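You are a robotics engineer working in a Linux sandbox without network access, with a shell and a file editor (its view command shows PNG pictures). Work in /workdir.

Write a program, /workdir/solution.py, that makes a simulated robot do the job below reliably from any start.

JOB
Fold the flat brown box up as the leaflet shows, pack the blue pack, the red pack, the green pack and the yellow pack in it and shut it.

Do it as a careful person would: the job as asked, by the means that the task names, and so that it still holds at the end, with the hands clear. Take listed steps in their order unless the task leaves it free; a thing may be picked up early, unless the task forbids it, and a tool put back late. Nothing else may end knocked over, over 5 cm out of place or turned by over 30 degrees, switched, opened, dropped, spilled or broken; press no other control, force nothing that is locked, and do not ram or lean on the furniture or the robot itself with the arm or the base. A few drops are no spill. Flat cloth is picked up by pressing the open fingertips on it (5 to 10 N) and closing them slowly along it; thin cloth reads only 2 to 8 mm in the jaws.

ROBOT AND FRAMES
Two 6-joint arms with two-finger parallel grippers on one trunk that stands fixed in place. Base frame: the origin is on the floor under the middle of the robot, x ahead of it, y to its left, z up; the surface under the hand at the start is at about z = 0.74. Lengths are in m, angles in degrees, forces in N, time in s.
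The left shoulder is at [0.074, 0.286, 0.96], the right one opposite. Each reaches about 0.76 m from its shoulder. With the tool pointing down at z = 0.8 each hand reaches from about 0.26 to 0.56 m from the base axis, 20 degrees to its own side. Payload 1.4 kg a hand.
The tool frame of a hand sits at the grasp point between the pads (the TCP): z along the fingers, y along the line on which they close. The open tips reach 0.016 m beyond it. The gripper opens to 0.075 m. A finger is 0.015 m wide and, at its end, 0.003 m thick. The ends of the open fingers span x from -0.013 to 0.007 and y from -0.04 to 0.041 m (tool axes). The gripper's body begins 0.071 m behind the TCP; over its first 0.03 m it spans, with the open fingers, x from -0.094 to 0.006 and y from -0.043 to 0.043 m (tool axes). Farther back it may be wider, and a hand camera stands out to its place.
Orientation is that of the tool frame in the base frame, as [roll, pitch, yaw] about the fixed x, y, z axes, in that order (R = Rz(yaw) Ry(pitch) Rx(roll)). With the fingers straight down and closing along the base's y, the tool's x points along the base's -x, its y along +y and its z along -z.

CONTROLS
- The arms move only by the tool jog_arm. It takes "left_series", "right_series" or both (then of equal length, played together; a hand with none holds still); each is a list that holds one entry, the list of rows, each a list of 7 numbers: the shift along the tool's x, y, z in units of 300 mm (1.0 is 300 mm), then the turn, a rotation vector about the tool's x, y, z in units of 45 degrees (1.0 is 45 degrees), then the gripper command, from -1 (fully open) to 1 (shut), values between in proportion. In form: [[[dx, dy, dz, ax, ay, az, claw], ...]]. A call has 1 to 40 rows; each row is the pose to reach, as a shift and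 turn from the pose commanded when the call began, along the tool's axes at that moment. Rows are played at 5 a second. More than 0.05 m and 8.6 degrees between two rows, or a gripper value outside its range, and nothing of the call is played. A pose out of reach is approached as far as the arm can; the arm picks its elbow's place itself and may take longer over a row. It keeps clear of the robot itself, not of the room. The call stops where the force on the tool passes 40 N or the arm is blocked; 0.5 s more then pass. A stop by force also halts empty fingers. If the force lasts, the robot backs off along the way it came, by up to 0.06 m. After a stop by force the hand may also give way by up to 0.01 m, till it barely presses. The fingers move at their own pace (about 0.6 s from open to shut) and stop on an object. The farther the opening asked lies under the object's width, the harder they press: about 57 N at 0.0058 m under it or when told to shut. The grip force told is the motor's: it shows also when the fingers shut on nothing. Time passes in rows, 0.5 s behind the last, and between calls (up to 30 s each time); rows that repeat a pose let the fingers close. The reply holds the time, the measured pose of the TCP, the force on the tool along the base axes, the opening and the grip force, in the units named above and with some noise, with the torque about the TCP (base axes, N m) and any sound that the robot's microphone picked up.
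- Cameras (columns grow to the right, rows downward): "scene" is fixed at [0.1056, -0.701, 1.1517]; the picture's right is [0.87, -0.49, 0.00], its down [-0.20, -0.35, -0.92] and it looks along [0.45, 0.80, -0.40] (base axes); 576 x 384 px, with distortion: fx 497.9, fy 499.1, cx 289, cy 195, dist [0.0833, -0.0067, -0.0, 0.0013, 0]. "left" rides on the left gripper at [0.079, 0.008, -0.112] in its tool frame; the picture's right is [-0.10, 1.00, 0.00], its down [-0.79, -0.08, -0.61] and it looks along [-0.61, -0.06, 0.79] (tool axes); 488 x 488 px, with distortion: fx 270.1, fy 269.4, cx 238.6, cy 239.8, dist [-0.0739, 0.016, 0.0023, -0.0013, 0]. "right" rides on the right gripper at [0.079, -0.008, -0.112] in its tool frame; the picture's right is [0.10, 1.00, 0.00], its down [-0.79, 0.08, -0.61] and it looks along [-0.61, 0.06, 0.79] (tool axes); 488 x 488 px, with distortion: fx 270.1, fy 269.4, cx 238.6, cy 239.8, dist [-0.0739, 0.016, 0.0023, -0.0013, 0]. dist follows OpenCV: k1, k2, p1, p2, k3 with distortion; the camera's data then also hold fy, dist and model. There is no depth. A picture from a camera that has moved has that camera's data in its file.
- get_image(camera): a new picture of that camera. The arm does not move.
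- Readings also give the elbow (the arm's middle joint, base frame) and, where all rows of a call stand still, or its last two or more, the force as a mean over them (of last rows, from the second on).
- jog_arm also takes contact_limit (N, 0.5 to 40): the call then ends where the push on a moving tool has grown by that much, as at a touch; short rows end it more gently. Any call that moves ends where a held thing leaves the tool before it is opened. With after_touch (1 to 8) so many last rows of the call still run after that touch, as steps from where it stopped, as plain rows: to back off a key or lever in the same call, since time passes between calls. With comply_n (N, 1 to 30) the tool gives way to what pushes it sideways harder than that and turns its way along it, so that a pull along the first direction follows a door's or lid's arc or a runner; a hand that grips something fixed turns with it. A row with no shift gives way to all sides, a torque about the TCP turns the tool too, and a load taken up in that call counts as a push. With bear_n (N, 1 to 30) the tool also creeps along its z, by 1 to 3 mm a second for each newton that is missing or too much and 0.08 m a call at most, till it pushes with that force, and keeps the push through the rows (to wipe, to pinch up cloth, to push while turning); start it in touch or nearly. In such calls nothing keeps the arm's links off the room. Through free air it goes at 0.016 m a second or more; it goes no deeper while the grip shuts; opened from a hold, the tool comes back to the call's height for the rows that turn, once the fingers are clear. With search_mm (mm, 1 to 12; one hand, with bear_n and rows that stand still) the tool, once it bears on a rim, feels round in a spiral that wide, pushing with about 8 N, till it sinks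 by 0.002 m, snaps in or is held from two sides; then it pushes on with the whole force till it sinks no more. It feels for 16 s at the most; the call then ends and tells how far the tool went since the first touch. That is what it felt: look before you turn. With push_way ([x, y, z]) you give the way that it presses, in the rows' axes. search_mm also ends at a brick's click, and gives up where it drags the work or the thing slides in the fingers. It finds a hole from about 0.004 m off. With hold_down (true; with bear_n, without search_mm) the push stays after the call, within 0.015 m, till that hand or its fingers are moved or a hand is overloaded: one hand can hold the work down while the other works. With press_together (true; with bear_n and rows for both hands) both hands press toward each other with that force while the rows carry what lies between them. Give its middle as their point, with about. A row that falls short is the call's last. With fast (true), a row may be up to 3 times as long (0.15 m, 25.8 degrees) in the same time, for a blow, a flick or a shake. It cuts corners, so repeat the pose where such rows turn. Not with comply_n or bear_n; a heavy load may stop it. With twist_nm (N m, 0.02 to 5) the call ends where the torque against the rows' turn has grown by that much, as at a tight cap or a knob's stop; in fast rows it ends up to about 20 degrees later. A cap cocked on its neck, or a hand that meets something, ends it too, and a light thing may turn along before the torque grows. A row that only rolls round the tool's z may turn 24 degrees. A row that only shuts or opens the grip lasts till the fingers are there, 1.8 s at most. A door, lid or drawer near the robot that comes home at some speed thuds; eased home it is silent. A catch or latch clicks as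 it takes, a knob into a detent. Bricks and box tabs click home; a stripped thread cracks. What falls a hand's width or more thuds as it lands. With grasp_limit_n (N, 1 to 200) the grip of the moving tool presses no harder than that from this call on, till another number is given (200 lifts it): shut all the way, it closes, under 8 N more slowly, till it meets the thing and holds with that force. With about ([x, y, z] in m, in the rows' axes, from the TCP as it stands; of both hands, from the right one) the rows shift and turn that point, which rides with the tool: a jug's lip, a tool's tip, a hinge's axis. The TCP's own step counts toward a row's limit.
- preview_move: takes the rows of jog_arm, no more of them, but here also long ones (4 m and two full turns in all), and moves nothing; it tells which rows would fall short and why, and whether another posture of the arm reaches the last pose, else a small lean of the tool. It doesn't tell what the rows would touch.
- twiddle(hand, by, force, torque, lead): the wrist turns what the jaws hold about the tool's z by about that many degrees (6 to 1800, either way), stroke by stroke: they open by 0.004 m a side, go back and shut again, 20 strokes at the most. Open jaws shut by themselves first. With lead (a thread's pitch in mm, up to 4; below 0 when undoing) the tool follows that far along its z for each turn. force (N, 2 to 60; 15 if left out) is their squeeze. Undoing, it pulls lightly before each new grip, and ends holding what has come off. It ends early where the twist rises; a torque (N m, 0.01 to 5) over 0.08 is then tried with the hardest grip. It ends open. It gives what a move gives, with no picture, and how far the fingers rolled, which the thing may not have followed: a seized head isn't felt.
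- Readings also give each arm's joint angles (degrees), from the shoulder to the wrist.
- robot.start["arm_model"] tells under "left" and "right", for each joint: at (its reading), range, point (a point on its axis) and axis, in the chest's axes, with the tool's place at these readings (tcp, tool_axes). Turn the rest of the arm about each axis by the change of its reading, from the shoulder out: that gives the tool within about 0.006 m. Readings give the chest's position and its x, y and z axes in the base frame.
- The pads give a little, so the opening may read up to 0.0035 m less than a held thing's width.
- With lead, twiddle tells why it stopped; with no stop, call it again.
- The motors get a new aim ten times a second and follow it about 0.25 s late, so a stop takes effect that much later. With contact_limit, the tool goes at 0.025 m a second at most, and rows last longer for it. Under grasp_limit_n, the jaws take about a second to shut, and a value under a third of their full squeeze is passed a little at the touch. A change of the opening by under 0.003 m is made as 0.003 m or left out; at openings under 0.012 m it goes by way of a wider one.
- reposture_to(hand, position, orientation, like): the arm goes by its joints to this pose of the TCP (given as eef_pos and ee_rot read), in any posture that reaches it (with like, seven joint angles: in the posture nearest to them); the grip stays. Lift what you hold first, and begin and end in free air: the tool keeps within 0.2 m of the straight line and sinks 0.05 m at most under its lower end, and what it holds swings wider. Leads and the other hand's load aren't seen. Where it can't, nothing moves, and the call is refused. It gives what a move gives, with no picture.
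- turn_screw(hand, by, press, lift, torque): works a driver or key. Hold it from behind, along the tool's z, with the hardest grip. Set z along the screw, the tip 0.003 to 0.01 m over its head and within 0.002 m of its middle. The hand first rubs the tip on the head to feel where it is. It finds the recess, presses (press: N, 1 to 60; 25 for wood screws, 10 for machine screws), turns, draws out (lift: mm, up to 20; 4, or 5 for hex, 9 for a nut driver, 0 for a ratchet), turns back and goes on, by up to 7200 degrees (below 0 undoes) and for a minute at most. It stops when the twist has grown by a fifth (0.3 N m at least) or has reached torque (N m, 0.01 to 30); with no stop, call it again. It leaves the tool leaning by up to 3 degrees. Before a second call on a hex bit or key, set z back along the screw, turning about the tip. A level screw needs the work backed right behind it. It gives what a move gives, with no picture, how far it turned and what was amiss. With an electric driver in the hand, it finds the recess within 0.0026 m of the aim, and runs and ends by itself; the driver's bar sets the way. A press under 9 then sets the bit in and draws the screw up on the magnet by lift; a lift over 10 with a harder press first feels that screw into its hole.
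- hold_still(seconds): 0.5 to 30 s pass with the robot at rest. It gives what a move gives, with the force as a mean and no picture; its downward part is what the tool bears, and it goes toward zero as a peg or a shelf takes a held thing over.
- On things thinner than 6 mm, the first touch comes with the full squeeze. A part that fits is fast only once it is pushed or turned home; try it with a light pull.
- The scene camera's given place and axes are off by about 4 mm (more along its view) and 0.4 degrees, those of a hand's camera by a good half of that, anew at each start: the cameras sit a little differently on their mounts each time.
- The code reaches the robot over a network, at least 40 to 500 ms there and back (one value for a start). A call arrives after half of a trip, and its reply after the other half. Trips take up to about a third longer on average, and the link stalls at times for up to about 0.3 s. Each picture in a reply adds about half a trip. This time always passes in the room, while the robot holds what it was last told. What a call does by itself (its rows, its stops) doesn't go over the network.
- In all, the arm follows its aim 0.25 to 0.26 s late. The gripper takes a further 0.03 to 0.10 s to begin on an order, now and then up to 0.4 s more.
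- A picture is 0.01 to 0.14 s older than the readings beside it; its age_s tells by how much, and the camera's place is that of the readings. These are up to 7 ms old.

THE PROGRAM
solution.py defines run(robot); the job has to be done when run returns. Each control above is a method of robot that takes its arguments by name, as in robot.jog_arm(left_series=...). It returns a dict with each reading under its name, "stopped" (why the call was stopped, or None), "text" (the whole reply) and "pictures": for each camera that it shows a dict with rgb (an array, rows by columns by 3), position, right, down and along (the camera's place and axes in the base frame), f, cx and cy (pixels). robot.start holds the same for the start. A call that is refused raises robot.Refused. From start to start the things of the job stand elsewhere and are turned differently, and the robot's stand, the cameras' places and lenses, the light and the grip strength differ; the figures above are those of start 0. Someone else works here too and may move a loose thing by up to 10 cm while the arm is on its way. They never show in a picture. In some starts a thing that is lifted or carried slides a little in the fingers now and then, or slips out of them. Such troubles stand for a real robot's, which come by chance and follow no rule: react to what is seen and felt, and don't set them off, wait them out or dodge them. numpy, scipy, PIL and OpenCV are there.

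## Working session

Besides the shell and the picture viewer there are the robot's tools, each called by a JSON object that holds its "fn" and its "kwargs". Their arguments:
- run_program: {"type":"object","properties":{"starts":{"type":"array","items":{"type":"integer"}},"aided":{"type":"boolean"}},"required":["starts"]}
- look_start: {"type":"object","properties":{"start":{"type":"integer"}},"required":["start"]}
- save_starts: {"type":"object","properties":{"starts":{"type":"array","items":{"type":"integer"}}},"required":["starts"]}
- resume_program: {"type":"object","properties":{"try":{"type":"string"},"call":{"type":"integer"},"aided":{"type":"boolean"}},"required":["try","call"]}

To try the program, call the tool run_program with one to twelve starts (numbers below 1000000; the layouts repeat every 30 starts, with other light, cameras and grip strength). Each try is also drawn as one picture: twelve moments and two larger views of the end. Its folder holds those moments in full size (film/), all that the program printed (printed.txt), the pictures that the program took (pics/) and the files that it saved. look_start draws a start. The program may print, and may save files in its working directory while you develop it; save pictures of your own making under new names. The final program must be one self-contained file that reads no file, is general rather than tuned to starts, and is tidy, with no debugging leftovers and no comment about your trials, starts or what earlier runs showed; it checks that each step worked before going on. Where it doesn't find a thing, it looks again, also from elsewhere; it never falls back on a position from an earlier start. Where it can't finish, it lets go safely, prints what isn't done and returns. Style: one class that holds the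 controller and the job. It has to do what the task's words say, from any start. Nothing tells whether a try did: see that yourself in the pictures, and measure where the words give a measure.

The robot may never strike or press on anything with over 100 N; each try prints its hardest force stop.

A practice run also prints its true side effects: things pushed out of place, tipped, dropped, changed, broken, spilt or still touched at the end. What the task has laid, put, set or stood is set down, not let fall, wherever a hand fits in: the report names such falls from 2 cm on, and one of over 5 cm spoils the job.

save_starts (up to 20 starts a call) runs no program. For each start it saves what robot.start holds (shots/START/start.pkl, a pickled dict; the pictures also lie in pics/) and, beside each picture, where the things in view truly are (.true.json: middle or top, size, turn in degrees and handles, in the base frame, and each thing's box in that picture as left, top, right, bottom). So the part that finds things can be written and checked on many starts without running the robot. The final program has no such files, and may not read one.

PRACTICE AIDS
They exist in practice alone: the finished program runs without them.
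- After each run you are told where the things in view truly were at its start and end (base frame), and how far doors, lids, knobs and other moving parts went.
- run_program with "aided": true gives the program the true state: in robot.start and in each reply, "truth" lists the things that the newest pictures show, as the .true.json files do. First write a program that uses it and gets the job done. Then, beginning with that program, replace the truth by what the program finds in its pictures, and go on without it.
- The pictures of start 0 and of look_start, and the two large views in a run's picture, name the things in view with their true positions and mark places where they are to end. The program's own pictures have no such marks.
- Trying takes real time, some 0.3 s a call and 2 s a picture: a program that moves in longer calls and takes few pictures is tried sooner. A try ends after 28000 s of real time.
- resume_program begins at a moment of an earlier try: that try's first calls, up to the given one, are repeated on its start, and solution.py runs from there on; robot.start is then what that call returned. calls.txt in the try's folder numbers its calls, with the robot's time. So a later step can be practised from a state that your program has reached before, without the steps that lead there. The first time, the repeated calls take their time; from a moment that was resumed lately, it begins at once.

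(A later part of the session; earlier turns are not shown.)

```bash
cd /workdir; wc dev/core.py; sed -n 1,420p dev/core.py
```

```text
 1578 10357 85498 dev/core.py
"""Fold a flat mailer box, put four packs in it and shut its lid."""
import re
from contextlib import suppress
from functools import partial
from itertools import product

import cv2
import numpy as np
from scipy.ndimage import map_coordinates
from scipy.optimize import least_squares
from scipy.spatial.transform import Rotation

HANDS = ('left', 'right')
TABLE = 0.74
CARD = 0.003
X, Y, Z = np.eye(3)

# The arm: its six moving joints, their stiffness (N m / rad), friction lag and play.
JOINTS = [0, 1, 3, 4, 5, 6]
STIFFNESS = np.array([80, 80, 80, 10, 10, 10.])
LAG = np.radians([.3, 1.1, .95, .7, .72, .65])
PLAY = np.radians([.17, .07, .07, .06, .07, .09])
TIP = 0.016
WIDE = 0.075


def mirrored(half):
    return half + [(-x, y) for x, y in reversed(half)]


# The blank, in mm: x across it, y towards the lid, the origin under the floor's middle.
# name: (panel it hangs on, way it points from its crease, the crease's distance, outline)
PANELS = {
    'floor': (None, None, None, mirrored([(96.5, -74), (96.5, 74)])),
    'front wall': ('floor', -Y, 74, mirrored([(96.5, -119), (96.5, -74)])),
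    'wall top': ('front wall', -Y, 119, mirrored([(96, -126), (96, -119)])),
    'inner wall': ('wall top', -Y, 126, mirrored([(90.6, -167.3), (93.5, -126)])),
    'back wall': ('floor', Y, 74, mirrored([(96.5, 74), (96.5, 119)])),
    'lid': ('back wall', Y, 119, mirrored([(92, 119), (92, 257)])),
    'lid flap': ('lid', Y, 257, mirrored([(87, 257), (75.7, 293.6)])),
}
for _side, _sign in (('left', -1), ('right', 1)):
    for _name, _parent, _way, _crease, _outline in (
            ('side', 'floor', _sign * X, 96.5,
             [(96.5, -70.7), (141.3, -70.7), (141.3, 70.7), (96.5, 70.7)]),
            ('front ear', _side + ' side', -Y, 70.7,
             [(99.5, -70.7), (99.5, -128), (129.5, -128), (139.3, -108.3), (139.3, -70.7)]),
            ('back ear', _side + ' side', Y, 70.7,
             [(99.5, 70.7), (139.3, 70.7), (139.3, 103.4), (129.5, 123.3), (99.5, 123.3)]),
            ('lid wing', 'lid', _sign * X, 92,
             [(92, 125), (102, 129), (111, 137), (120, 149), (128.8, 166), (128.8, 236), (92, 250.5)])):
        PANELS[_side + ' ' + _name] = (
            _parent, _way, _crease, [(_sign * x, y) for x, y in _outline][::_sign])
TABS = [[(a, -170.3), (b, -170.3), (b, -167), (a, -167)] for a, b in ((37, 70), (-70, -37))]
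FLAPS = list(PANELS)[1:]
SIDES = ('left side', 'right side')
WINGS = ('left lid wing', 'right lid wing')
BACK_EARS = ('left back ear', 'right back ear')
FRONT_EARS = ('left front ear', 'right front ear')

# For flaps that are creased on the table: the crease's distance (mm), the flap's length (m), and
# places along the crease (mm).
CREASES = {'lid flap': (257, .0366, (0, -30, 30)), 'inner wall': (122.5, .045, (-22,))}
for _side in HANDS:
    CREASES[_side + ' side'] = 96.5, .0448, (0, -25, 25, -50, 50)
    CREASES[_side + ' lid wing'] = 92, .0368, (200, 185, 215)

# An ear's sweeps: where one fingertip may stand and the path of the other (mm outwards and
# endwards on the floor, and the degrees by which the hand leans back so that its tip leads).
FIRST_SWEEP = ((41, 108),), ((115, 115, 2), (97, 116, 8), (82, 114, 14), (69, 105, 14), (60, 90, 14))
SECOND_SWEEP = ((29, 62), (26, 74), (26, 86)), (
    (84, 112, 8), (66, 99, 12), (58, 82, 14), (59, 66, 14), (65, 53, 14), (73, 45, 14), (84, 41, 14))

# The path of the fingertip that curls the inner wall in: mm outwards from the front crease and up,
# the hand's tilt, its opening and its push inwards.
CURL = ((-21, 68, 26, .05, 1), (-24, 59, 24, .048, .5), (-25, 49, 20, .044, 0), (-24, 39, 15, .036, -1),
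        (-22, 31, 9, .028, -1), (-15, 24, 4, .02, -1))

# name: (size in m, range of hue in degrees, saturation at its rim and within, place in the box in mm)
PACKS = {'blue': ((.096, .031, .031), (205, 240), (.14, .25), (30, -21)),
         'red': ((.096, .028, .028), (-15, 17), (.16, .25), (30, 29)),
         'green': ((.042, .032, .020), (70, 175), (.065, .14), (-55, -21)),
         'yellow': ((.042, .032, .018), (38, 58), (.16, .44), (-55, 29))}
CORNERS = np.array(list(product((-.5, .5), (-.5, .5), (0, 1))))
PACK_RIM = np.array(list(product(np.linspace(-.5, .5, 7), (-.5, 0, .5), (0,))))

# What is estimated from the pictures, as places in one vector.
MOUNT = {'scene': slice(0, 6), 'left': slice(6, 12), 'right': slice(12, 18)}
OFFSET = {'left': slice(18, 24), 'right': slice(24, 30)}
SHIFT = {'left': slice(30, 33), 'right': slice(33, 36)}
BOX = slice(36, 39)
FOLD = {name: 39 + i for i, name in enumerate(FLAPS)}
SIZE = 39 + len(FLAPS)


class Trouble(Exception):
    """A step can't be done as planned."""


def give_up(reason):
    raise Trouble(reason)


def sin(degrees):
    return np.sin(np.radians(degrees))


def cos(degrees):
    return np.cos(np.radians(degrees))


def unit(v):
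    return v / np.linalg.norm(v, axis=-1, keepdims=True)


def rotation(vector):
    return cv2.Rodrigues(np.asarray(vector, float))[0]


def turn(axis, degrees):
    return rotation(axis * np.radians(degrees))


def rotation_vector(matrix):
    return Rotation.from_matrix(matrix).as_rotvec()


def tool_axes(along, across):
    """The tool's axes for fingers that point along one way and close along another."""
    z = unit(along)
    y = unit(across - z * (across @ z))
    return np.c_[np.cross(y, z), y, z]


def project(picture, eye, points):
    """Pixels at which a camera with the pose eye sees points."""
    seen = (points - eye[0]) @ eye[1]
    flat = np.clip(seen[..., :2] / np.maximum(seen[..., 2:], .005), -2, 2)
    x, y = flat[..., 0], flat[..., 1]
    k1, k2, p1, p2, _ = picture['dist']
    r2 = np.minimum(x * x + y * y, 3)
    gain = 1 + k1 * r2 + k2 * r2 * r2
    return np.stack([picture['f'] * (x * gain + 2 * p1 * x * y + p2 * (r2 + 2 * x * x)) + picture['cx'],
                     picture['fy'] * (y * gain + p1 * (r2 + 2 * y * y) + 2 * p2 * x * y) + picture['cy']], -1)


def sample(image, pixels, outside=0.):
    return map_coordinates(image, [pixels[..., 1], pixels[..., 0]], order=1, cval=outside)


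def rim_points(outline, spacing=.005):
    """Points along an outline given in mm, with the outward normal at each."""
    corners = np.c_[np.array(outline) / 1000, np.full(len(outline), CARD / 2)]
    points, normals = [], []
    for a, b in zip(corners, np.roll(corners, -1, 0)):
        count = max(1, round(np.linalg.norm(b - a) / spacing))
        points += [a + (b - a) * (i + .5) / count for i in range(count)]
        normals += [np.cross(unit(b - a), Z)] * count
    return np.array(points), np.array(normals)


def hand_shape(opening):
    """Points on the underside of a hand, in tool axes from its fingertips."""
    fingers = [(x, side * (opening / 2 + .002 + up / 5), -up)
               for up in np.arange(0, .06, .012) for x in (.006, -.006 - up) for side in (1, -1)]
    return np.array(fingers + list(product((-.094, -.05, .006), (-.043, 0, .043), (-.08,)))
                    + list(product((.06, .1), (-.02, .02), (-.115, -.14))))


RIMS = [(name, *rim_points(panel[3])) for name, panel in PANELS.items()]
RIMS += [('inner wall', *rim_points(tab)) for tab in TABS]
FINE_RIMS = {name: rim_points(panel[3], .001) for name, panel in PANELS.items()}


class BoxPacker:
    def __init__(self, robot):
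        self.robot = robot
        self.reading = robot.start
        chest = np.array(robot.start['chest position'])
        self.arm, self.sent, self.aim, self.joints, self.lag = {}, {}, {}, {}, {}
        for hand in HANDS:
            model = robot.start['arm_model'][hand]
            axes = Rotation.from_matrix(np.array(model['tool_axes']).T).as_matrix()
            self.arm[hand] = dict(
                zero=np.radians(model['at'])[JOINTS], range=np.radians(model['range'])[JOINTS],
                points=np.array(model['point'])[JOINTS] + chest, axes=unit(np.array(model['axis'])[JOINTS]),
                tip=np.array(model['tcp']) + chest + TIP * axes[:, 2], tool=axes)
        self.state = np.zeros(SIZE)
        spread = np.zeros(BOX.start)
        spread[MOUNT['scene']] = [.004, .004, .007, .008, .008, .008]
        for hand in HANDS:
            spread[MOUNT[hand]] = [.0025] * 3 + [.005] * 3
            spread[OFFSET[hand]] = [.015, .02, .02, .045, .03, .03]
            spread[SHIFT[hand]] = [.012, .006, .006]
            self.joints[hand] = self.read_joints(hand)
            self.lag[hand] = np.zeros(6)
            self.sent[hand] = self.joints[hand]
            self.aim[hand] = (WIDE, np.zeros(6))
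        self.doubt = np.diag(spread ** 2)
        self.adrift, self.bent = set(), set()
        self.packs, self.stowed = {}, set()
        self.clicks, self.station, self.flat_station = 0, None, None

    def call(self, control, **arguments):
        try:
            reply = getattr(self.robot, control)(**arguments)
        except self.robot.Refused as refusal:
            raise Trouble(str(refusal)) from refusal
        self.clicks += sum(line.count('click') for line in reply['text'].split('\n') if line.startswith('heard'))
        if 'left_eef_pos' in reply:
            self.reading = reply
        return reply

    # ---------------------------------------------------------------- kinematics

    def chain(self, hand, joints):
        """Fingertip place, tool axes, Jacobian and joint places of the ideal arm."""
        arm = self.arm[hand]
        spin, move, points, axes = np.eye(3), np.zeros(3), [], []
        for point, axis, angle in zip(arm['points'], arm['axes'], joints - arm['zero']):
            points.append(spin @ point + move)
            axes.append(spin @ axis)
            spin = spin @ rotation(axis * angle)
            move = points[-1] - spin @ point
        tip, points, axes = spin @ arm['tip'] + move, np.array(points), np.array(axes)
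        return tip, spin @ arm['tool'], np.r_[np.cross(axes, tip - points).T, axes.T], points

    def solve(self, hand, tip, axes, joints):
        """Joint angles of the ideal arm for a pose, or None where it is out of reach."""
        weight = np.array([1, 1, 1, .2, .2, .2])
        for _ in range(25):
            place, tool, jacobian, _ = self.chain(hand, joints)
            error = np.r_[tip - place, rotation_vector(axes @ tool.T)] * weight
            if np.abs(error).max() < 2e-5:
                return joints
            jacobian = jacobian * weight[:, None]
            step = np.linalg.solve(jacobian.T @ jacobian + 1e-5 * np.eye(6), jacobian.T @ error)
            joints = joints + step * min(1, .5 / np.abs(step).max())
        return None

    def read_joints(self, hand):
        axes = Rotation.from_euler('xyz', self.reading[hand + '_ee_rot'], degrees=True).as_matrix()
        rough = np.radians(self.reading[hand + '_joint angles'])[JOINTS]
        fine = self.solve(hand, np.array(self.reading[hand + '_eef_pos']) + TIP * axes[:, 2], axes, rough)
        return rough if fine is None else fine

    def pose(self, hand, joints=None):
        """Where the fingertips truly are at these joint readings (the present ones if left out)."""
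        if joints is None:
            joints = self.read_joints(hand) - PLAY * self.lag[hand] / LAG
        tip, axes, _, _ = self.chain(hand, joints + self.state[OFFSET[hand]])
        return tip + self.state[SHIFT[hand]], axes

    def posture(self, hand, tip, axes, near=None, margin=0.):
        """Joint readings at which the fingertips truly take a pose, or None."""
        offset, limits = self.state[OFFSET[hand]], self.arm[hand]['range']
        if near is None:
            away = tip - .18 * axes[:, 2] - self.arm[hand]['points'][0]
            near = np.r_[-np.arctan2(away[1], away[0]), np.radians([40, 90, 45, 90, 0])]
            tool = self.chain(hand, near + offset)[1]
            left_over = rotation_vector(tool.T @ axes)
            near[5] = -2 * np.arctan2(*Rotation.from_rotvec(left_over).as_quat()[2:]) * (
                self.arm[hand]['axes'][5] @ -self.arm[hand]['tool'][:, 2])
        joints = self.solve(hand, tip - self.state[SHIFT[hand]], axes, near + offset)
        if joints is None:
            return None
        joints = (joints - offset + np.pi) % (2 * np.pi) - np.pi
        return joints if min(np.minimum(joints - limits[:, 0], limits[:, 1] - joints)) > margin else None

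    def reach(self, hand, tip, axes, near=None):
        """Joint readings for a pose; at the end of its reach the hand leans out a little."""
        away = unit((tip - self.arm[hand]['points'][0]) * [1, 1, 0])
        for lean in range(13):
            joints = self.posture(hand, tip, turn(np.cross(away, Z), lean) @ axes, near, .03 if lean < 12 else -.1)
            if joints is not None:
                return joints
        raise Trouble('the %s hand does not reach %s' % (hand, tip.round(3)))

    def opening(self, hand):
        return self.reading[hand + '_opening']

    def force(self, hand):
        return np.array(self.reading.get(hand + '_mean force', self.reading[hand + '_contact_force']))

    # ---------------------------------------------------------------- motion

    def plan(self, hand, ways, counts):
        """Joint readings, openings and loads along straight lines through waypoints.

        A waypoint is (tip, axes, opening, load); None keeps a part as it is. The load is the
        force that the hand is to exert, or that force with its torque about the fingertips.
        """
        joints, steps = self.joints[hand], []
        for (a, b), count in zip(zip(ways, ways[1:]), counts):
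            swing = rotation_vector(a[1].T @ b[1])
            for part in np.arange(1, count + 1) / count:
                joints = self.reach(hand, a[0] + (b[0] - a[0]) * part, a[1] @ rotation(swing * part), joints)
                steps.append((joints, b[2], a[3] + (b[3] - a[3]) * part))
        return steps

    def move(self, left=None, right=None, step=.02, degrees=5, hold=0, **options):
        ways = {}
        for hand, given in zip(HANDS, (left, right)):
            if given is not None:
                ways[hand] = [(*self.pose(hand, self.joints[hand]), *self.aim[hand])]
                for way in given if isinstance(given, list) else [given]:
                    way = [old if new is None else new for old, new in zip(ways[hand][-1], (*way, None, None, None))]
                    ways[hand].append((*way[:3], np.r_[way[3], 0, 0, 0][:6]))
        counts = np.ceil(np.max([[max(np.linalg.norm(b[0] - a[0]) / step, np.linalg.norm(b[3] - a[3]) / 4, .1,
                                      np.degrees(np.linalg.norm(rotation_vector(a[1].T @ b[1]))) / degrees)
                                  for a, b in zip(way, way[1:])] for way in ways.values()], 0)).astype(int)
        return self.play({hand: self.plan(hand, way, counts) for hand, way in ways.items()}, hold, **options)

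    def lead(self, hand, joints, load):
        """By how much the joints have to be commanded further for the hand to exert a load."""
        return self.chain(hand, joints)[2].T @ load / STIFFNESS

    def play(self, steps, hold=0, carrying=False, **options):
        """Command the steps, each led by what friction and the load take away from it."""
        orders = [{} for _ in range(len(next(iter(steps.values()))) + hold)]
        for hand, path in steps.items():
            limits = self.arm[hand]['range']
            for order, (joints, opening, load) in zip(orders, path + path[-1:] * hold):
                self.lag[hand] = np.clip(self.lag[hand] + 6 * (joints - self.joints[hand]), -LAG, LAG)
                self.joints[hand], self.aim[hand] = joints, (opening, load)
                lead = self.lag[hand] * (1 + PLAY / LAG) + self.lead(hand, joints, load)
                order[hand] = np.clip(joints + lead, limits[:, 0] + .01, limits[:, 1] - .01), opening
        pressing = {hand: (self.sent[hand], self.aim[hand][0]) for hand in HANDS if self.aim[hand][1].any()}
        while orders:
            done, reply = self.send(orders, options)
            orders = orders[done:]
            reason = reply['stopped'] or 'out of reach' in reply['text'] and 'out of reach'
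            if reply['stopped']:
                self.sent = {hand: self.read_joints(hand) for hand in HANDS}
                orders = [{**pressing, **order} for order in orders]
            if reason and (carrying or 'left the tool' not in reason):
                for hand in HANDS:
                    self.joints[hand], self.lag[hand] = self.read_joints(hand), np.zeros(6)
                    self.aim[hand] = self.aim[hand][0], np.zeros(6)
                self.adrift |= set() if reply['stopped'] else set(steps) | set(pressing)
                raise Trouble('a move was cut short: %s' % reason)
        for hand in steps:
            if not self.aim[hand][1].any():
                read = self.read_joints(hand)
                self.lag[hand] = np.clip(self.sent[hand] - read, -LAG, LAG)
                self.joints[hand] = read - PLAY * self.lag[hand] / LAG

    def row(self, hand, origin, joints, opening):
        """The row of a call that leads from the joints at its origin to others."""
        (start, axes), (place, tool) = self.grasp_point(hand, origin), self.grasp_point(hand, joints)
        return np.r_[(place - start) @ axes / .3, rotation_vector(axes.T @ tool) / (np.pi / 4),
                     np.clip(1 - 2 * opening / WIDE, -1, 1)].tolist()

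    def send(self, orders, options):
        """Send as many of the orders as one call takes. Tells how many were played, with the reply."""
        origin, ends = dict(self.sent), [0]
        path = {hand: [] for hand in orders[0]}
        for order in orders:
            size = 1e-6
            for hand, (joints, _) in order.items():
                a, b = self.grasp_point(hand, self.sent[hand]), self.grasp_point(hand, joints)
                size = max(size, np.linalg.norm(b[0] - a[0]) / .045,
                           np.linalg.norm(rotation_vector(a[1].T @ b[1])) / .138)
            parts = int(np.ceil(size / (2.5 if options.get('fast') else 1)))
            if ends[-1] + parts > 40:
                break
            ends.append(ends[-1] + parts)
            for hand, (joints, opening) in order.items():
                path[hand] += [(between, opening) for between in np.linspace(self.sent[hand], joints, parts + 1)[1:]]
                self.sent[hand] = joints
        reply = self.call('jog_arm', **options, **{
            hand + '_series': [[self.row(hand, origin[hand], *step) for step in path[hand]]] for hand in path})
        short = re.search(r'as far as the arm can: row (\d+)', reply['text'])
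        if short:
            self.sent.update({hand: path[hand][int(short[1]) - 1][0] for hand in path})
        row = re.search(r'in row (\d+)', reply['stopped'] or '')
        return max(1, np.searchsorted(ends, int(row[1])) - 1) if row else len(ends) - 1, reply

    def allowed(self, hand, tip, axes, load):
        """Whether the robot would let a hand exert a load in a pose, with the other hand where it is."""
        joints = self.posture(hand, tip, axes, margin=.03)
        if joints is None:
            return False
        row = self.row(hand, self.sent[hand], joints + self.lead(hand, joints, np.r_[load, 0, 0, 0]), self.aim[hand][0])
        return 'fall short' not in self.call('preview_move', **{hand + '_series': [[row]]})['text']

    def grasp_point(self, hand, joints):
        tip, axes, _, _ = self.chain(hand, joints)
        return tip - TIP * axes[:, 2], axes

    def await_fingers(self, hand):
        for _ in range(4):
            before = self.opening(hand)
            self.move(**{hand: (None,)}, hold=1)
            if abs(self.opening(hand) - before) < .0015:
                return

    def grip(self, hand, force):
        self.move(**{hand: (None, None, 0)}, hold=7, grasp_limit_n=force)
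        self.await_fingers(hand)

    def settle(self, hand):
        """After a move that was cut short, give the hand a pose outright for the next moves to count from."""
        self.withdraw(hand)
        joints = self.read_joints(hand)
        self.call('reposture_to', hand=hand, position=list(self.reading[hand + '_eef_pos']),
                  orientation=list(self.reading[hand + '_ee_rot']), like=list(self.reading[hand + '_joint angles']))
        self.sent[hand], self.joints[hand] = joints, self.read_joints(hand)
        self.lag[hand] = np.clip(joints - self.joints[hand], -LAG, LAG)
        self.adrift.remove(hand)

    def swing(self, hand, tip, axes, opening=None, hold=0):
        """Go to a pose through free air, by the joints."""
        if hand in self.adrift:
            self.settle(hand)
        goal, start = self.reach(hand, tip, axes), self.joints[hand]
        count = int(np.abs((goal - start) * [1.5, 1.5, 1.5, 1, 1, .5]).max() / .12) + 1
        opening = self.aim[hand][0] if opening is None else opening
        parts = np.arange(1, count + 1) / count
        self.play({hand: [(start + (goal - start) * part, opening, np.zeros(6)) for part in parts]},
```

```bash
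cd /workdir; sed -n 420,800p dev/core.py
```

```text
        self.play({hand: [(start + (goal - start) * part, opening, np.zeros(6)) for part in parts]},
                  hold, fast=True)

    def withdraw(self, hand):
        """Let go of whatever the hand holds or presses on; draw it back along itself, if it can, and up."""
        for back in (.055, .007):
            tip, axes = self.pose(hand, self.joints[hand])
            if tip[2] < TABLE + .075 or self.aim[hand][1].any():
                loose, end = min(self.opening(hand) + .015, WIDE), tip - axes[:, 2] * back
                with suppress(Trouble):
                    self.move(**{hand: [(tip - axes[:, 2] * .006, None, loose, np.zeros(3)), (None,), (None,), (end,),
                                        (end + Z * max(TABLE + .09 - end[2], 0),), (None, None, WIDE)]}, hold=2)

    def stand_back(self):
        """Get both hands clear of the work; one that the other is in the way of has a second go."""
        waiting = list(HANDS)
        for hand in HANDS * 2:
            if hand in waiting:
                self.withdraw(hand)
                if self.pose(hand)[0][2] > TABLE + .07 and self.attempt(self.park, hand):
                    waiting.remove(hand)

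    def attempt(self, action, hand, *arguments):
        """Do an action; where it is cut short, get the hand clear. Tells whether it ran to its end."""
        try:
            action(hand, *arguments)
            return True
        except Trouble as trouble:
            self.note(trouble, 'trouble')
            self.withdraw(hand)
            return False

    # ---------------------------------------------------------------- the box as a model

    def frames(self, state=None):
        """For each panel, the turn and shift that take it from the flat blank to where it is."""
        state = self.state if state is None else state
        x, y, yaw = state[BOX]
        frames = {'floor': (rotation(Z * yaw), np.array([x, y, TABLE]))}
        for name in FLAPS:
            parent, way, crease, _ = PANELS[name]
            pivot = way * crease / 1000 + Z * CARD / 2
            fold = rotation(np.cross(way, Z) * state[FOLD[name]])
            spin, move = frames[parent]
            frames[name] = (spin @ fold, spin @ (pivot - fold @ pivot) + move)
        return frames

    def at(self, x, y, z=0., panel='floor'):
        """The place of a point given in mm on a panel of the flat blank."""
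        spin, move = self.frames()[panel]
        return spin @ np.array([x, y, z]) / 1000 + move

    def way(self, direction):
        return rotation(Z * self.state[BOX][2]) @ direction

    def fold(self, name):
        """A flap's angle in degrees; the inner wall's takes in the narrow wall top's."""
        return np.degrees(self.state[FOLD[name]] + (self.state[FOLD['wall top']] if name == 'inner wall' else 0))

    # ---------------------------------------------------------------- seeing

    def view(self, camera, picture=None):
        """Take a picture and sort its pixels into card, dark things and the rest."""
        view = dict(picture or self.call('get_image', camera=camera)['pictures'][camera], camera=camera)
        if camera != 'scene':
            view['joints'] = self.read_joints(camera)
            view['play'] = PLAY * self.lag[camera] / LAG
        raw = view['rgb'].astype('f4')
        smooth = cv2.GaussianBlur(raw, (0, 0), 1)
        warmth = (smooth[..., 0] - smooth[..., 2]) / (smooth[..., 0] + smooth[..., 2] + 10)
        bright = smooth.max(2)
        grey = (np.ptp(smooth, axis=2) < .2 * bright) & (bright > np.percentile(bright, 55))
        balance = np.median(smooth[grey], 0) if grey.sum() > 500 else np.ones(3)
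        view['colour'] = smooth * (balance.mean() / balance).astype('f4')
        red, green, blue = view['colour'].transpose(2, 0, 1)
        warmth = (red - blue) / (red + blue + 15)
        hue = (red - green) / np.maximum(red - blue, 1)
        card = (warmth > .11) & (warmth < .55) & (hue > .25) & (hue < .75)
        level = np.percentile(red[card], 70) if card.sum() > 200 else 150
        dark = ((bright < .36 * level) & (warmth < .2)).astype('u1')
        dark = cv2.morphologyEx(dark, cv2.MORPH_OPEN, np.ones((5, 5), 'u1'))
        card &= dark == 0
        ratio = np.median(raw[card, 2] / np.maximum(raw[card, 0], 1)) if card.any() else .6
        view['bright'] = cv2.GaussianBlur(raw.mean(2), (0, 0), .7)
        view['card'], view['dark'] = card.astype('f4'), cv2.dilate(dark, np.ones((5, 5), 'u1')).astype('f4')
        view['greyness'] = cv2.GaussianBlur(raw[..., 2] - ratio * raw[..., 0], (0, 0), .7) / (level * (1 - ratio))
        return view

    def eye(self, view, state=None):
        """The true place and axes of the camera that took a picture."""
        state = self.state if state is None else state
        camera, place = view['camera'], np.array(view['position'])
        axes = Rotation.from_matrix(np.c_[view['right'], view['down'], view['along']]).as_matrix()
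        if camera != 'scene':
            read = self.chain(camera, view['joints'])
            true = self.chain(camera, view['joints'] - view['play'] + state[OFFSET[camera]])
            spin = true[1] @ read[1].T
            place, axes = true[0] + spin @ (place - read[0]) + state[SHIFT[camera]], spin @ axes
        mount = state[MOUNT[camera]]
        return place + axes @ mount[:3], axes @ rotation(mount[3:])

    def outline(self, view, eye, frames):
        """The box's shape in a picture, as a mask."""
        mask = np.zeros(view['card'].shape, 'u1')
        for name, points, _ in RIMS:
            spin, move = frames[name]
            for side in (-CARD / 2, CARD / 2):
                pixels = project(view, eye, (points + Z * side) @ spin.T + move)
                cv2.fillPoly(mask, [np.round(pixels * 8).astype('i4')], 1, shift=3)
        return mask

    def edges(self, view, eye, state):
        """Points of the box's outline in a picture.

        Gives their pixels, the outward normal at each, and how far each moves along it
        for a shift and turn of the camera and for a change of the box's own state.
        """
        frames = self.frames(state)
        names = np.concatenate([[name] * len(points) for name, points, _ in RIMS])
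        points = np.vstack([points @ frames[name][0].T + frames[name][1] for name, points, _ in RIMS])
        outward = np.vstack([normals @ frames[name][0].T for name, _, normals in RIMS])
        up = np.vstack([np.tile(frames[name][0][:, 2], (len(normals), 1)) for name, _, normals in RIMS])
        pixels = project(view, eye, points)
        slope = np.stack([project(view, eye, points + axis * 1e-4) - pixels for axis in (X, Y, Z)], -1) * 1e4
        along = np.einsum('nij,nj->ni', slope, np.cross(up, outward))
        normal = unit(along[:, ::-1] * [1, -1] + 1e-9)
        gradient = np.einsum('ni,nij->nj', normal, slope)
        sign = np.sign((gradient * outward).sum(1))[:, None]
        normal, gradient = normal * sign, gradient * sign
        points = points + up * np.sign((gradient * up).sum(1))[:, None] * CARD / 2
        pixels = project(view, eye, points)
        mask = self.outline(view, eye, frames)
        keep = (points - eye[0]) @ eye[1][:, 2] > .04
        for reach in (2.5, 5):
            keep &= sample(mask, pixels + normal * reach, 1) == 0
        names, points, pixels, normal, gradient = (a[keep] for a in (names, points, pixels, normal, gradient))
        own = np.zeros((len(points), SIZE))
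        own[:, BOX] = np.c_[gradient[:, :2], np.cross(points - frames['floor'][1], gradient)[:, 2]]
        for name in FLAPS:
            moved, flap = names == name, name
            while flap != 'floor':
                parent, way, crease, _ = PANELS[flap]
                spin, move = frames[flap]
                pivot = spin @ (way * crease / 1000 + Z * CARD / 2) + move
                own[moved, FOLD[flap]] = np.cross(points[moved] - pivot, gradient[moved]) @ spin @ np.cross(way, Z)
                flap = parent
        return pixels, normal, -np.c_[gradient, np.cross(points - eye[0], gradient)], own

    def twists(self, view):
        """How the camera of a picture shifts and turns with each part of the state."""
        place, axes = self.eye(view)
        twists = np.zeros((6, SIZE))
        for part in (MOUNT, OFFSET, SHIFT):
            for i in range(SIZE)[part.get(view['camera'], slice(0))]:
                other = self.eye(view, self.state + np.eye(SIZE)[i] * 1e-5)
                twists[:, i] = np.r_[other[0] - place, rotation_vector(other[1] @ axes.T)] * 1e5
        return twists

    def seek_edge(self, view, pixels, normal, reach):
        """How far along their normals the card's edge lies from these pixels, and where it was found."""
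        offsets = np.arange(-reach - 1, reach + 1.1, .5)
        line = pixels[:, None] + offsets[:, None] * normal[:, None]
        level = sample(view['greyness'], line, np.nan)
        rise = np.nan_to_num(level[:, 2:] - level[:, :-2])
        line, offsets = line[:, 1:-1], offsets[1:-1]
        valid = sample(view['card'], line - 3 * normal[:, None]) * (1 - sample(view['dark'], line, 1))
        score = rise * valid / (1 + (offsets / reach) ** 2)
        rows, best = np.arange(len(pixels)), score[:, 1:-1].argmax(1) + 1
        a, b, c = (rise[rows, best + i] for i in (-1, 0, 1))
        miss = offsets[best] + np.clip(.25 * (a - c) / np.minimum(a - 2 * b + c, -1e-6), -.5, .5)
        return miss, score[rows, best] > .05

    def fit(self, views, known, start):
        """Refine the state by the box's outline in pictures.

        The state's covariance is given, and each picture's camera is allowed a small error of its
        own. Gives the share of the outline that agrees in each, the new state and its covariance.
        """
        size = SIZE + 6 * len(views)
        doubt = np.diag(np.r_[np.zeros(SIZE), np.tile([.0007] * 3 + [.003] * 3, len(views))] ** 2)
        doubt[:SIZE, :SIZE] = known
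        prior = np.pad(self.state, (0, size - SIZE))
        state = np.pad(start, (0, size - SIZE))
        twists = [np.c_[self.twists(view), np.eye(6, size - SIZE, 6 * i)] for i, view in enumerate(views)]
        for wide in (30, 20, 13, 8, 5, 3, 3):
            parts = []
            for i, view in enumerate(views):
                reach = max(3, wide * .4) if view['camera'] == 'scene' else wide
                (place, axes), own_error = self.eye(view, state), state[SIZE + 6 * i:]
                pixels, normal, by_camera, own = self.edges(
                    view, (place + own_error[:3], rotation(own_error[3:6]) @ axes), state)
                noise = np.hypot(.7, .0007 * np.linalg.norm(by_camera[:, :3], axis=1)) * max(1, reach / 5)
                parts.append((by_camera @ twists[i] + np.pad(own, ((0, 0), (0, size - SIZE))),
                              *self.seek_edge(view, pixels, normal, reach), noise,
                              np.full(len(own), .4 + reach / 5), sample(view['dark'], pixels, 1) < .5,
                              np.full(len(own), i)))
            slopes, miss, found, noise, slack, visible, source = map(np.concatenate, zip(*parts))
            step = np.zeros(size)
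            for _ in range(4):
                weighted = slopes.T * found / noise ** 2 / (1 + ((miss - slopes @ step) / slack) ** 2)
                after = np.linalg.solve(np.eye(size) + doubt @ weighted @ slopes, doubt)
                step = prior - state + after @ weighted @ (miss + slopes @ (state - prior))
            state = state + step
        agreed = found & (np.abs(miss - slopes @ step) < 1.3)
        shares = [agreed[source == i].sum() / max(visible[source == i].sum(), 40) for i in range(len(views))]
        return shares, state[:SIZE], (after + after.T)[:SIZE, :SIZE] / 2

    def overlap(self, view, state):
        """How well the box's shape covers the card in a picture."""
        mask = self.outline(view, self.eye(view, state), self.frames(state))
        return (mask * (view['card'] - .5) * (1 - view['dark'])).sum()

    def flutes(self, view, eye, state, name):
        """How plainly the dashes of the card's flutes show where a flap's upward cut edges would be."""
        spin, move = self.frames(state)[name]
        points, normals = FINE_RIMS[name]
        points, normals = points @ spin.T + move, normals @ spin.T
        level = np.log(sample(view['bright'], project(view, eye, points), np.nan) + 10)
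        change = np.abs(level - np.roll(level, 3))
        facing = (normals[:, 2] > .3) & ((unit(eye[0] - points) * normals).sum(1) > .15)
        return np.minimum(np.nan_to_num(change[facing]), .3).sum() / max(facing.sum(), 30)

    def measure_ear(self, view, name):
        """Find the angles of an ear and of its side by their cut edges, as seen from above."""
        side, eye, trial, scores = PANELS[name][0], self.eye(view), self.state.copy(), []
        for lean in np.radians(np.arange(55, 101, 1.5)):
            trial[FOLD[side]] = lean
            plain = self.flutes(view, eye, trial, side)
            for angle in np.radians(np.arange(-15, 120, 2)):
                trial[FOLD[name]] = angle
                scores.append((plain + self.flutes(view, eye, trial, name), lean, angle))
        _, self.state[FOLD[side]], self.state[FOLD[name]] = max(scores)

    def measure(self, views, names=(), learn=False):
        """Find the box and the angles of the named flaps anew. Tells whether the pictures agree.

        With learn, they also correct what is known of the cameras and the arms.
        """
        ears, names = [name for name in names if 'ear' in name], [name for name in names if 'ear' not in name]
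        spread = np.zeros(SIZE)
        spread[BOX] = .01, .01, .08
        for name in FLAPS:
            spread[FOLD[name]] = np.radians(10 if name in names else 3 if name in self.bent else 0)
        known, before = np.diag(spread ** 2), self.state.copy()
        if learn:
            known[:BOX.start, :BOX.start] = self.doubt
        found = before
        for _ in range(2):
            for name in names:
                trials = np.tile(found, (24, 1))
                trials[:, FOLD[name]] = np.radians(np.arange(-10, 110, 5))
                found = max(trials, key=lambda trial: sum(self.overlap(view, trial) for view in views))
                self.state[FOLD[name]] = found[FOLD[name]]
            shares, found, after = self.fit(views, known, found)
        self.note(shares, 'shares')
        good = np.median([share for share, view in zip(shares, views) if view['camera'] != 'scene']) > .5
        found[BOX.stop:] = np.minimum(found[BOX.stop:], np.radians(105))
        self.state = found if good else before
        if good and learn:
            self.doubt = after[:BOX.start, :BOX.start]
        for name in ears * bool(good):
            self.measure_ear(views[0], name)
        return good

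    def search(self, views, radius, turns):
        """Look for the box within a radius of where it was, by its shape as cast on the table."""
        cell, half = .005, 90
        ticks = np.arange(-half - int(radius / cell), half + int(radius / cell) + 1) * cell
        centre = self.at(0, 0)
        ground = centre + np.stack([*np.meshgrid(ticks, ticks), np.zeros((len(ticks),) * 2)], -1)
        sights = []
        for view in views:
            eye = self.eye(view)
            seen = sample((view['card'] - .5) * (1 - view['dark']), project(view, eye, ground))
            sights.append((eye[0], (seen * ((ground - eye[0]) @ eye[1][:, 2] > .05)).astype('f4')))
        found = []
        for angle in turns:
            trial = self.state.copy()
            trial[BOX][2] += np.radians(angle)
            frames, score = self.frames(trial), 0
            for place, seen in sights:
                shape = np.zeros((2 * half + 1,) * 2, 'f4')
                for name, points, _ in RIMS:
                    rays = points @ frames[name][0].T + frames[name][1] - place
                    cast = place + rays * (TABLE + CARD - place[2]) / np.minimum(rays[:, 2:], -.02) - centre
                    cv2.fillPoly(shape, [np.round(cast[:, :2] / cell + half).astype('i4')], 1)
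                score = score + cv2.matchTemplate(seen, shape, cv2.TM_CCORR)
            _, best, _, corner = cv2.minMaxLoc(score)
            trial[BOX][:2] += (np.array(corner) - int(radius / cell)) * cell
            found.append((best, trial))
        self.state = max(found, key=lambda entry: entry[0])[1]

    def sight_fingertips(self, hand, views):
        """Correct a hand camera's mount by where the open fingertips show in its pictures."""
        def expected(state):
            tip, axes = self.pose(hand, views[0]['joints'] - views[0]['play'])
            tips = tip + np.array([[.006, -.0396, 0], [.006, .0396, 0]]) @ axes.T
            return project(views[0], self.eye(views[0], state), tips)

        grid, seen = np.mgrid[-24:24:.25, -24:24:.25][::-1].transpose(1, 2, 0), []
        for view in views:
            image, tips = cv2.GaussianBlur(view['rgb'].astype('f4').max(2), (0, 0), .6), []
            for guess in expected(self.state):
                patch = sample(image, guess + grid)
                light, dark = np.median(patch[:30]), np.percentile(patch[-20:], 10)
                parts = cv2.connectedComponents((patch < (light + dark) / 2).astype('u1'))[1]
                finger = parts == np.bincount(parts[-1], minlength=2)[1:].argmax() + 1
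                top = finger.any(1).argmax()
                if top > 0 and light > 2 * dark:
                    tips.append(guess + [grid[top:top + 12][finger[top:top + 12], 0].mean(), grid[top, 0, 1]])
            if len(tips) == 2:
                seen.append(tips)
        if len(seen) > 2:
            slopes = np.zeros((4, BOX.start))
            for i in range(SIZE)[MOUNT[hand]]:
                slopes[:, i] = (expected(self.state + np.eye(SIZE)[i] * 1e-5) - expected(self.state)).ravel() * 1e5
            gain = self.doubt @ slopes.T @ np.linalg.inv(slopes @ self.doubt @ slopes.T + .5 * np.eye(4))
            self.state[:BOX.start] += gain @ (np.median(seen, 0) - expected(self.state)).ravel()
            self.doubt -= gain @ slopes @ self.doubt

    def look(self, hand, target, distance=.26, rolls=(0, 40, -40, 80, -80)):
        """Bring a hand's camera over a point and take a picture."""
        away = unit((target - self.arm[hand]['points'][0]) * [1, 1, 0])
        frames = self.frames()
        top = max((points @ frames[name][0].T + frames[name][1])[:, 2].max() for name, points, _ in RIMS)
        top = TABLE + .186 if 'lid' in self.bent else min(top, TABLE + .186)
        distance = max(distance, (top + .155 - target[2]) / .93)
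        for nearer, tilt, roll in product((0, .05, .1, .15), (0, 12, 24, 36), rolls):
            axes = turn(np.cross(away, Z), tilt) @ turn(Z, roll) @ tool_axes(-Z, np.cross(Z, away))
            tip = target - away * nearer - axes @ (distance * np.array([-.36, 0, .93]) + [.079, 0, -.128])
            if (tip[0] > .29 or tip[0] > .24 and abs(tip[1]) > .2) and self.posture(hand, tip, axes, margin=.06) is not None:
                self.swing(hand, tip, axes, WIDE, hold=2)
                return self.view(hand)
        raise Trouble('the %s hand cannot look at %s' % (hand, target.round(3)))

    def park(self, hand):
        side = 1 if hand == 'left' else -1
        self.swing(hand, np.array([.33, .4 * side, .98]), tool_axes(-Z + .2 * X, Y), WIDE)

    def survey(self, hand, names=(), spot=None, distance=.3):
        """Measure the box from where the hand stands, or from above a spot; failing that, from further off."""
        views = [self.view(hand) if spot is None else self.look(hand, self.at(*spot), distance)]
        if self.measure(views + [self.view('scene')], names):
            return
        for spot, radius, angle in (((0, 30), .03, 12), ((0, -40), .12, 30), ((0, 100), .15, 60)):
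            views.insert(0, self.look(hand, self.at(*spot), .3))
            both, before = views + [self.view('scene')], self.state.copy()
            self.search(both, radius, range(-angle, angle + 1, 3))
            if self.measure(both, names):
                return
            self.state = before
        raise Trouble('the box is not to be seen')

    def calibrate(self, hand):
        """Learn how far an arm's readings and its camera are off, by the box seen from several sides."""
        views = [self.look(hand, self.at(*spot), distance, (roll, roll * .6, 0)) for spot, distance, roll in (
            ((0, -40), .3, 0), ((50, -70), .21, -70), ((-50, 50), .21, 70), ((0, 90), .26, 0))]
        self.sight_fingertips(hand, views)
        views.append(self.view('scene'))
        for radius, angle in ((.02, 6), (.15, 45), (.25, 180)):
            before = self.state.copy()
            self.search(views, radius, range(-angle, angle + 1, 3))
            if self.measure(views, learn=True):
                return
            self.state = before
        raise Trouble('the box is not to be seen')

    # ---------------------------------------------------------------- creasing a flap that lies flat

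    def straddle(self, site, inside, tilt, width=WIDE, lift=0., opening=None, press=0., share=1., pull=0.):
        """A waypoint for a hand that stands across a crease.

        Its inner fingertip is on the panel, inside from the crease, and bears the press (with
        share 1; both tips alike with 0). The outer tip is width away, raised by the tilt.
        """
        crease, outward, flip, lean = site
        across = cos(tilt) * outward + sin(tilt) * Z
        axes = turn(across, lean) @ tool_axes(sin(tilt) * outward - cos(tilt) * Z, flip * across)
        inner = crease - inside * outward + Z * (CARD + lift + .005 * abs(sin(lean)))
        force = press * (.06 * X - Z) - pull * outward
        return (inner + across * width / 2, axes, width if opening is None else opening,
```

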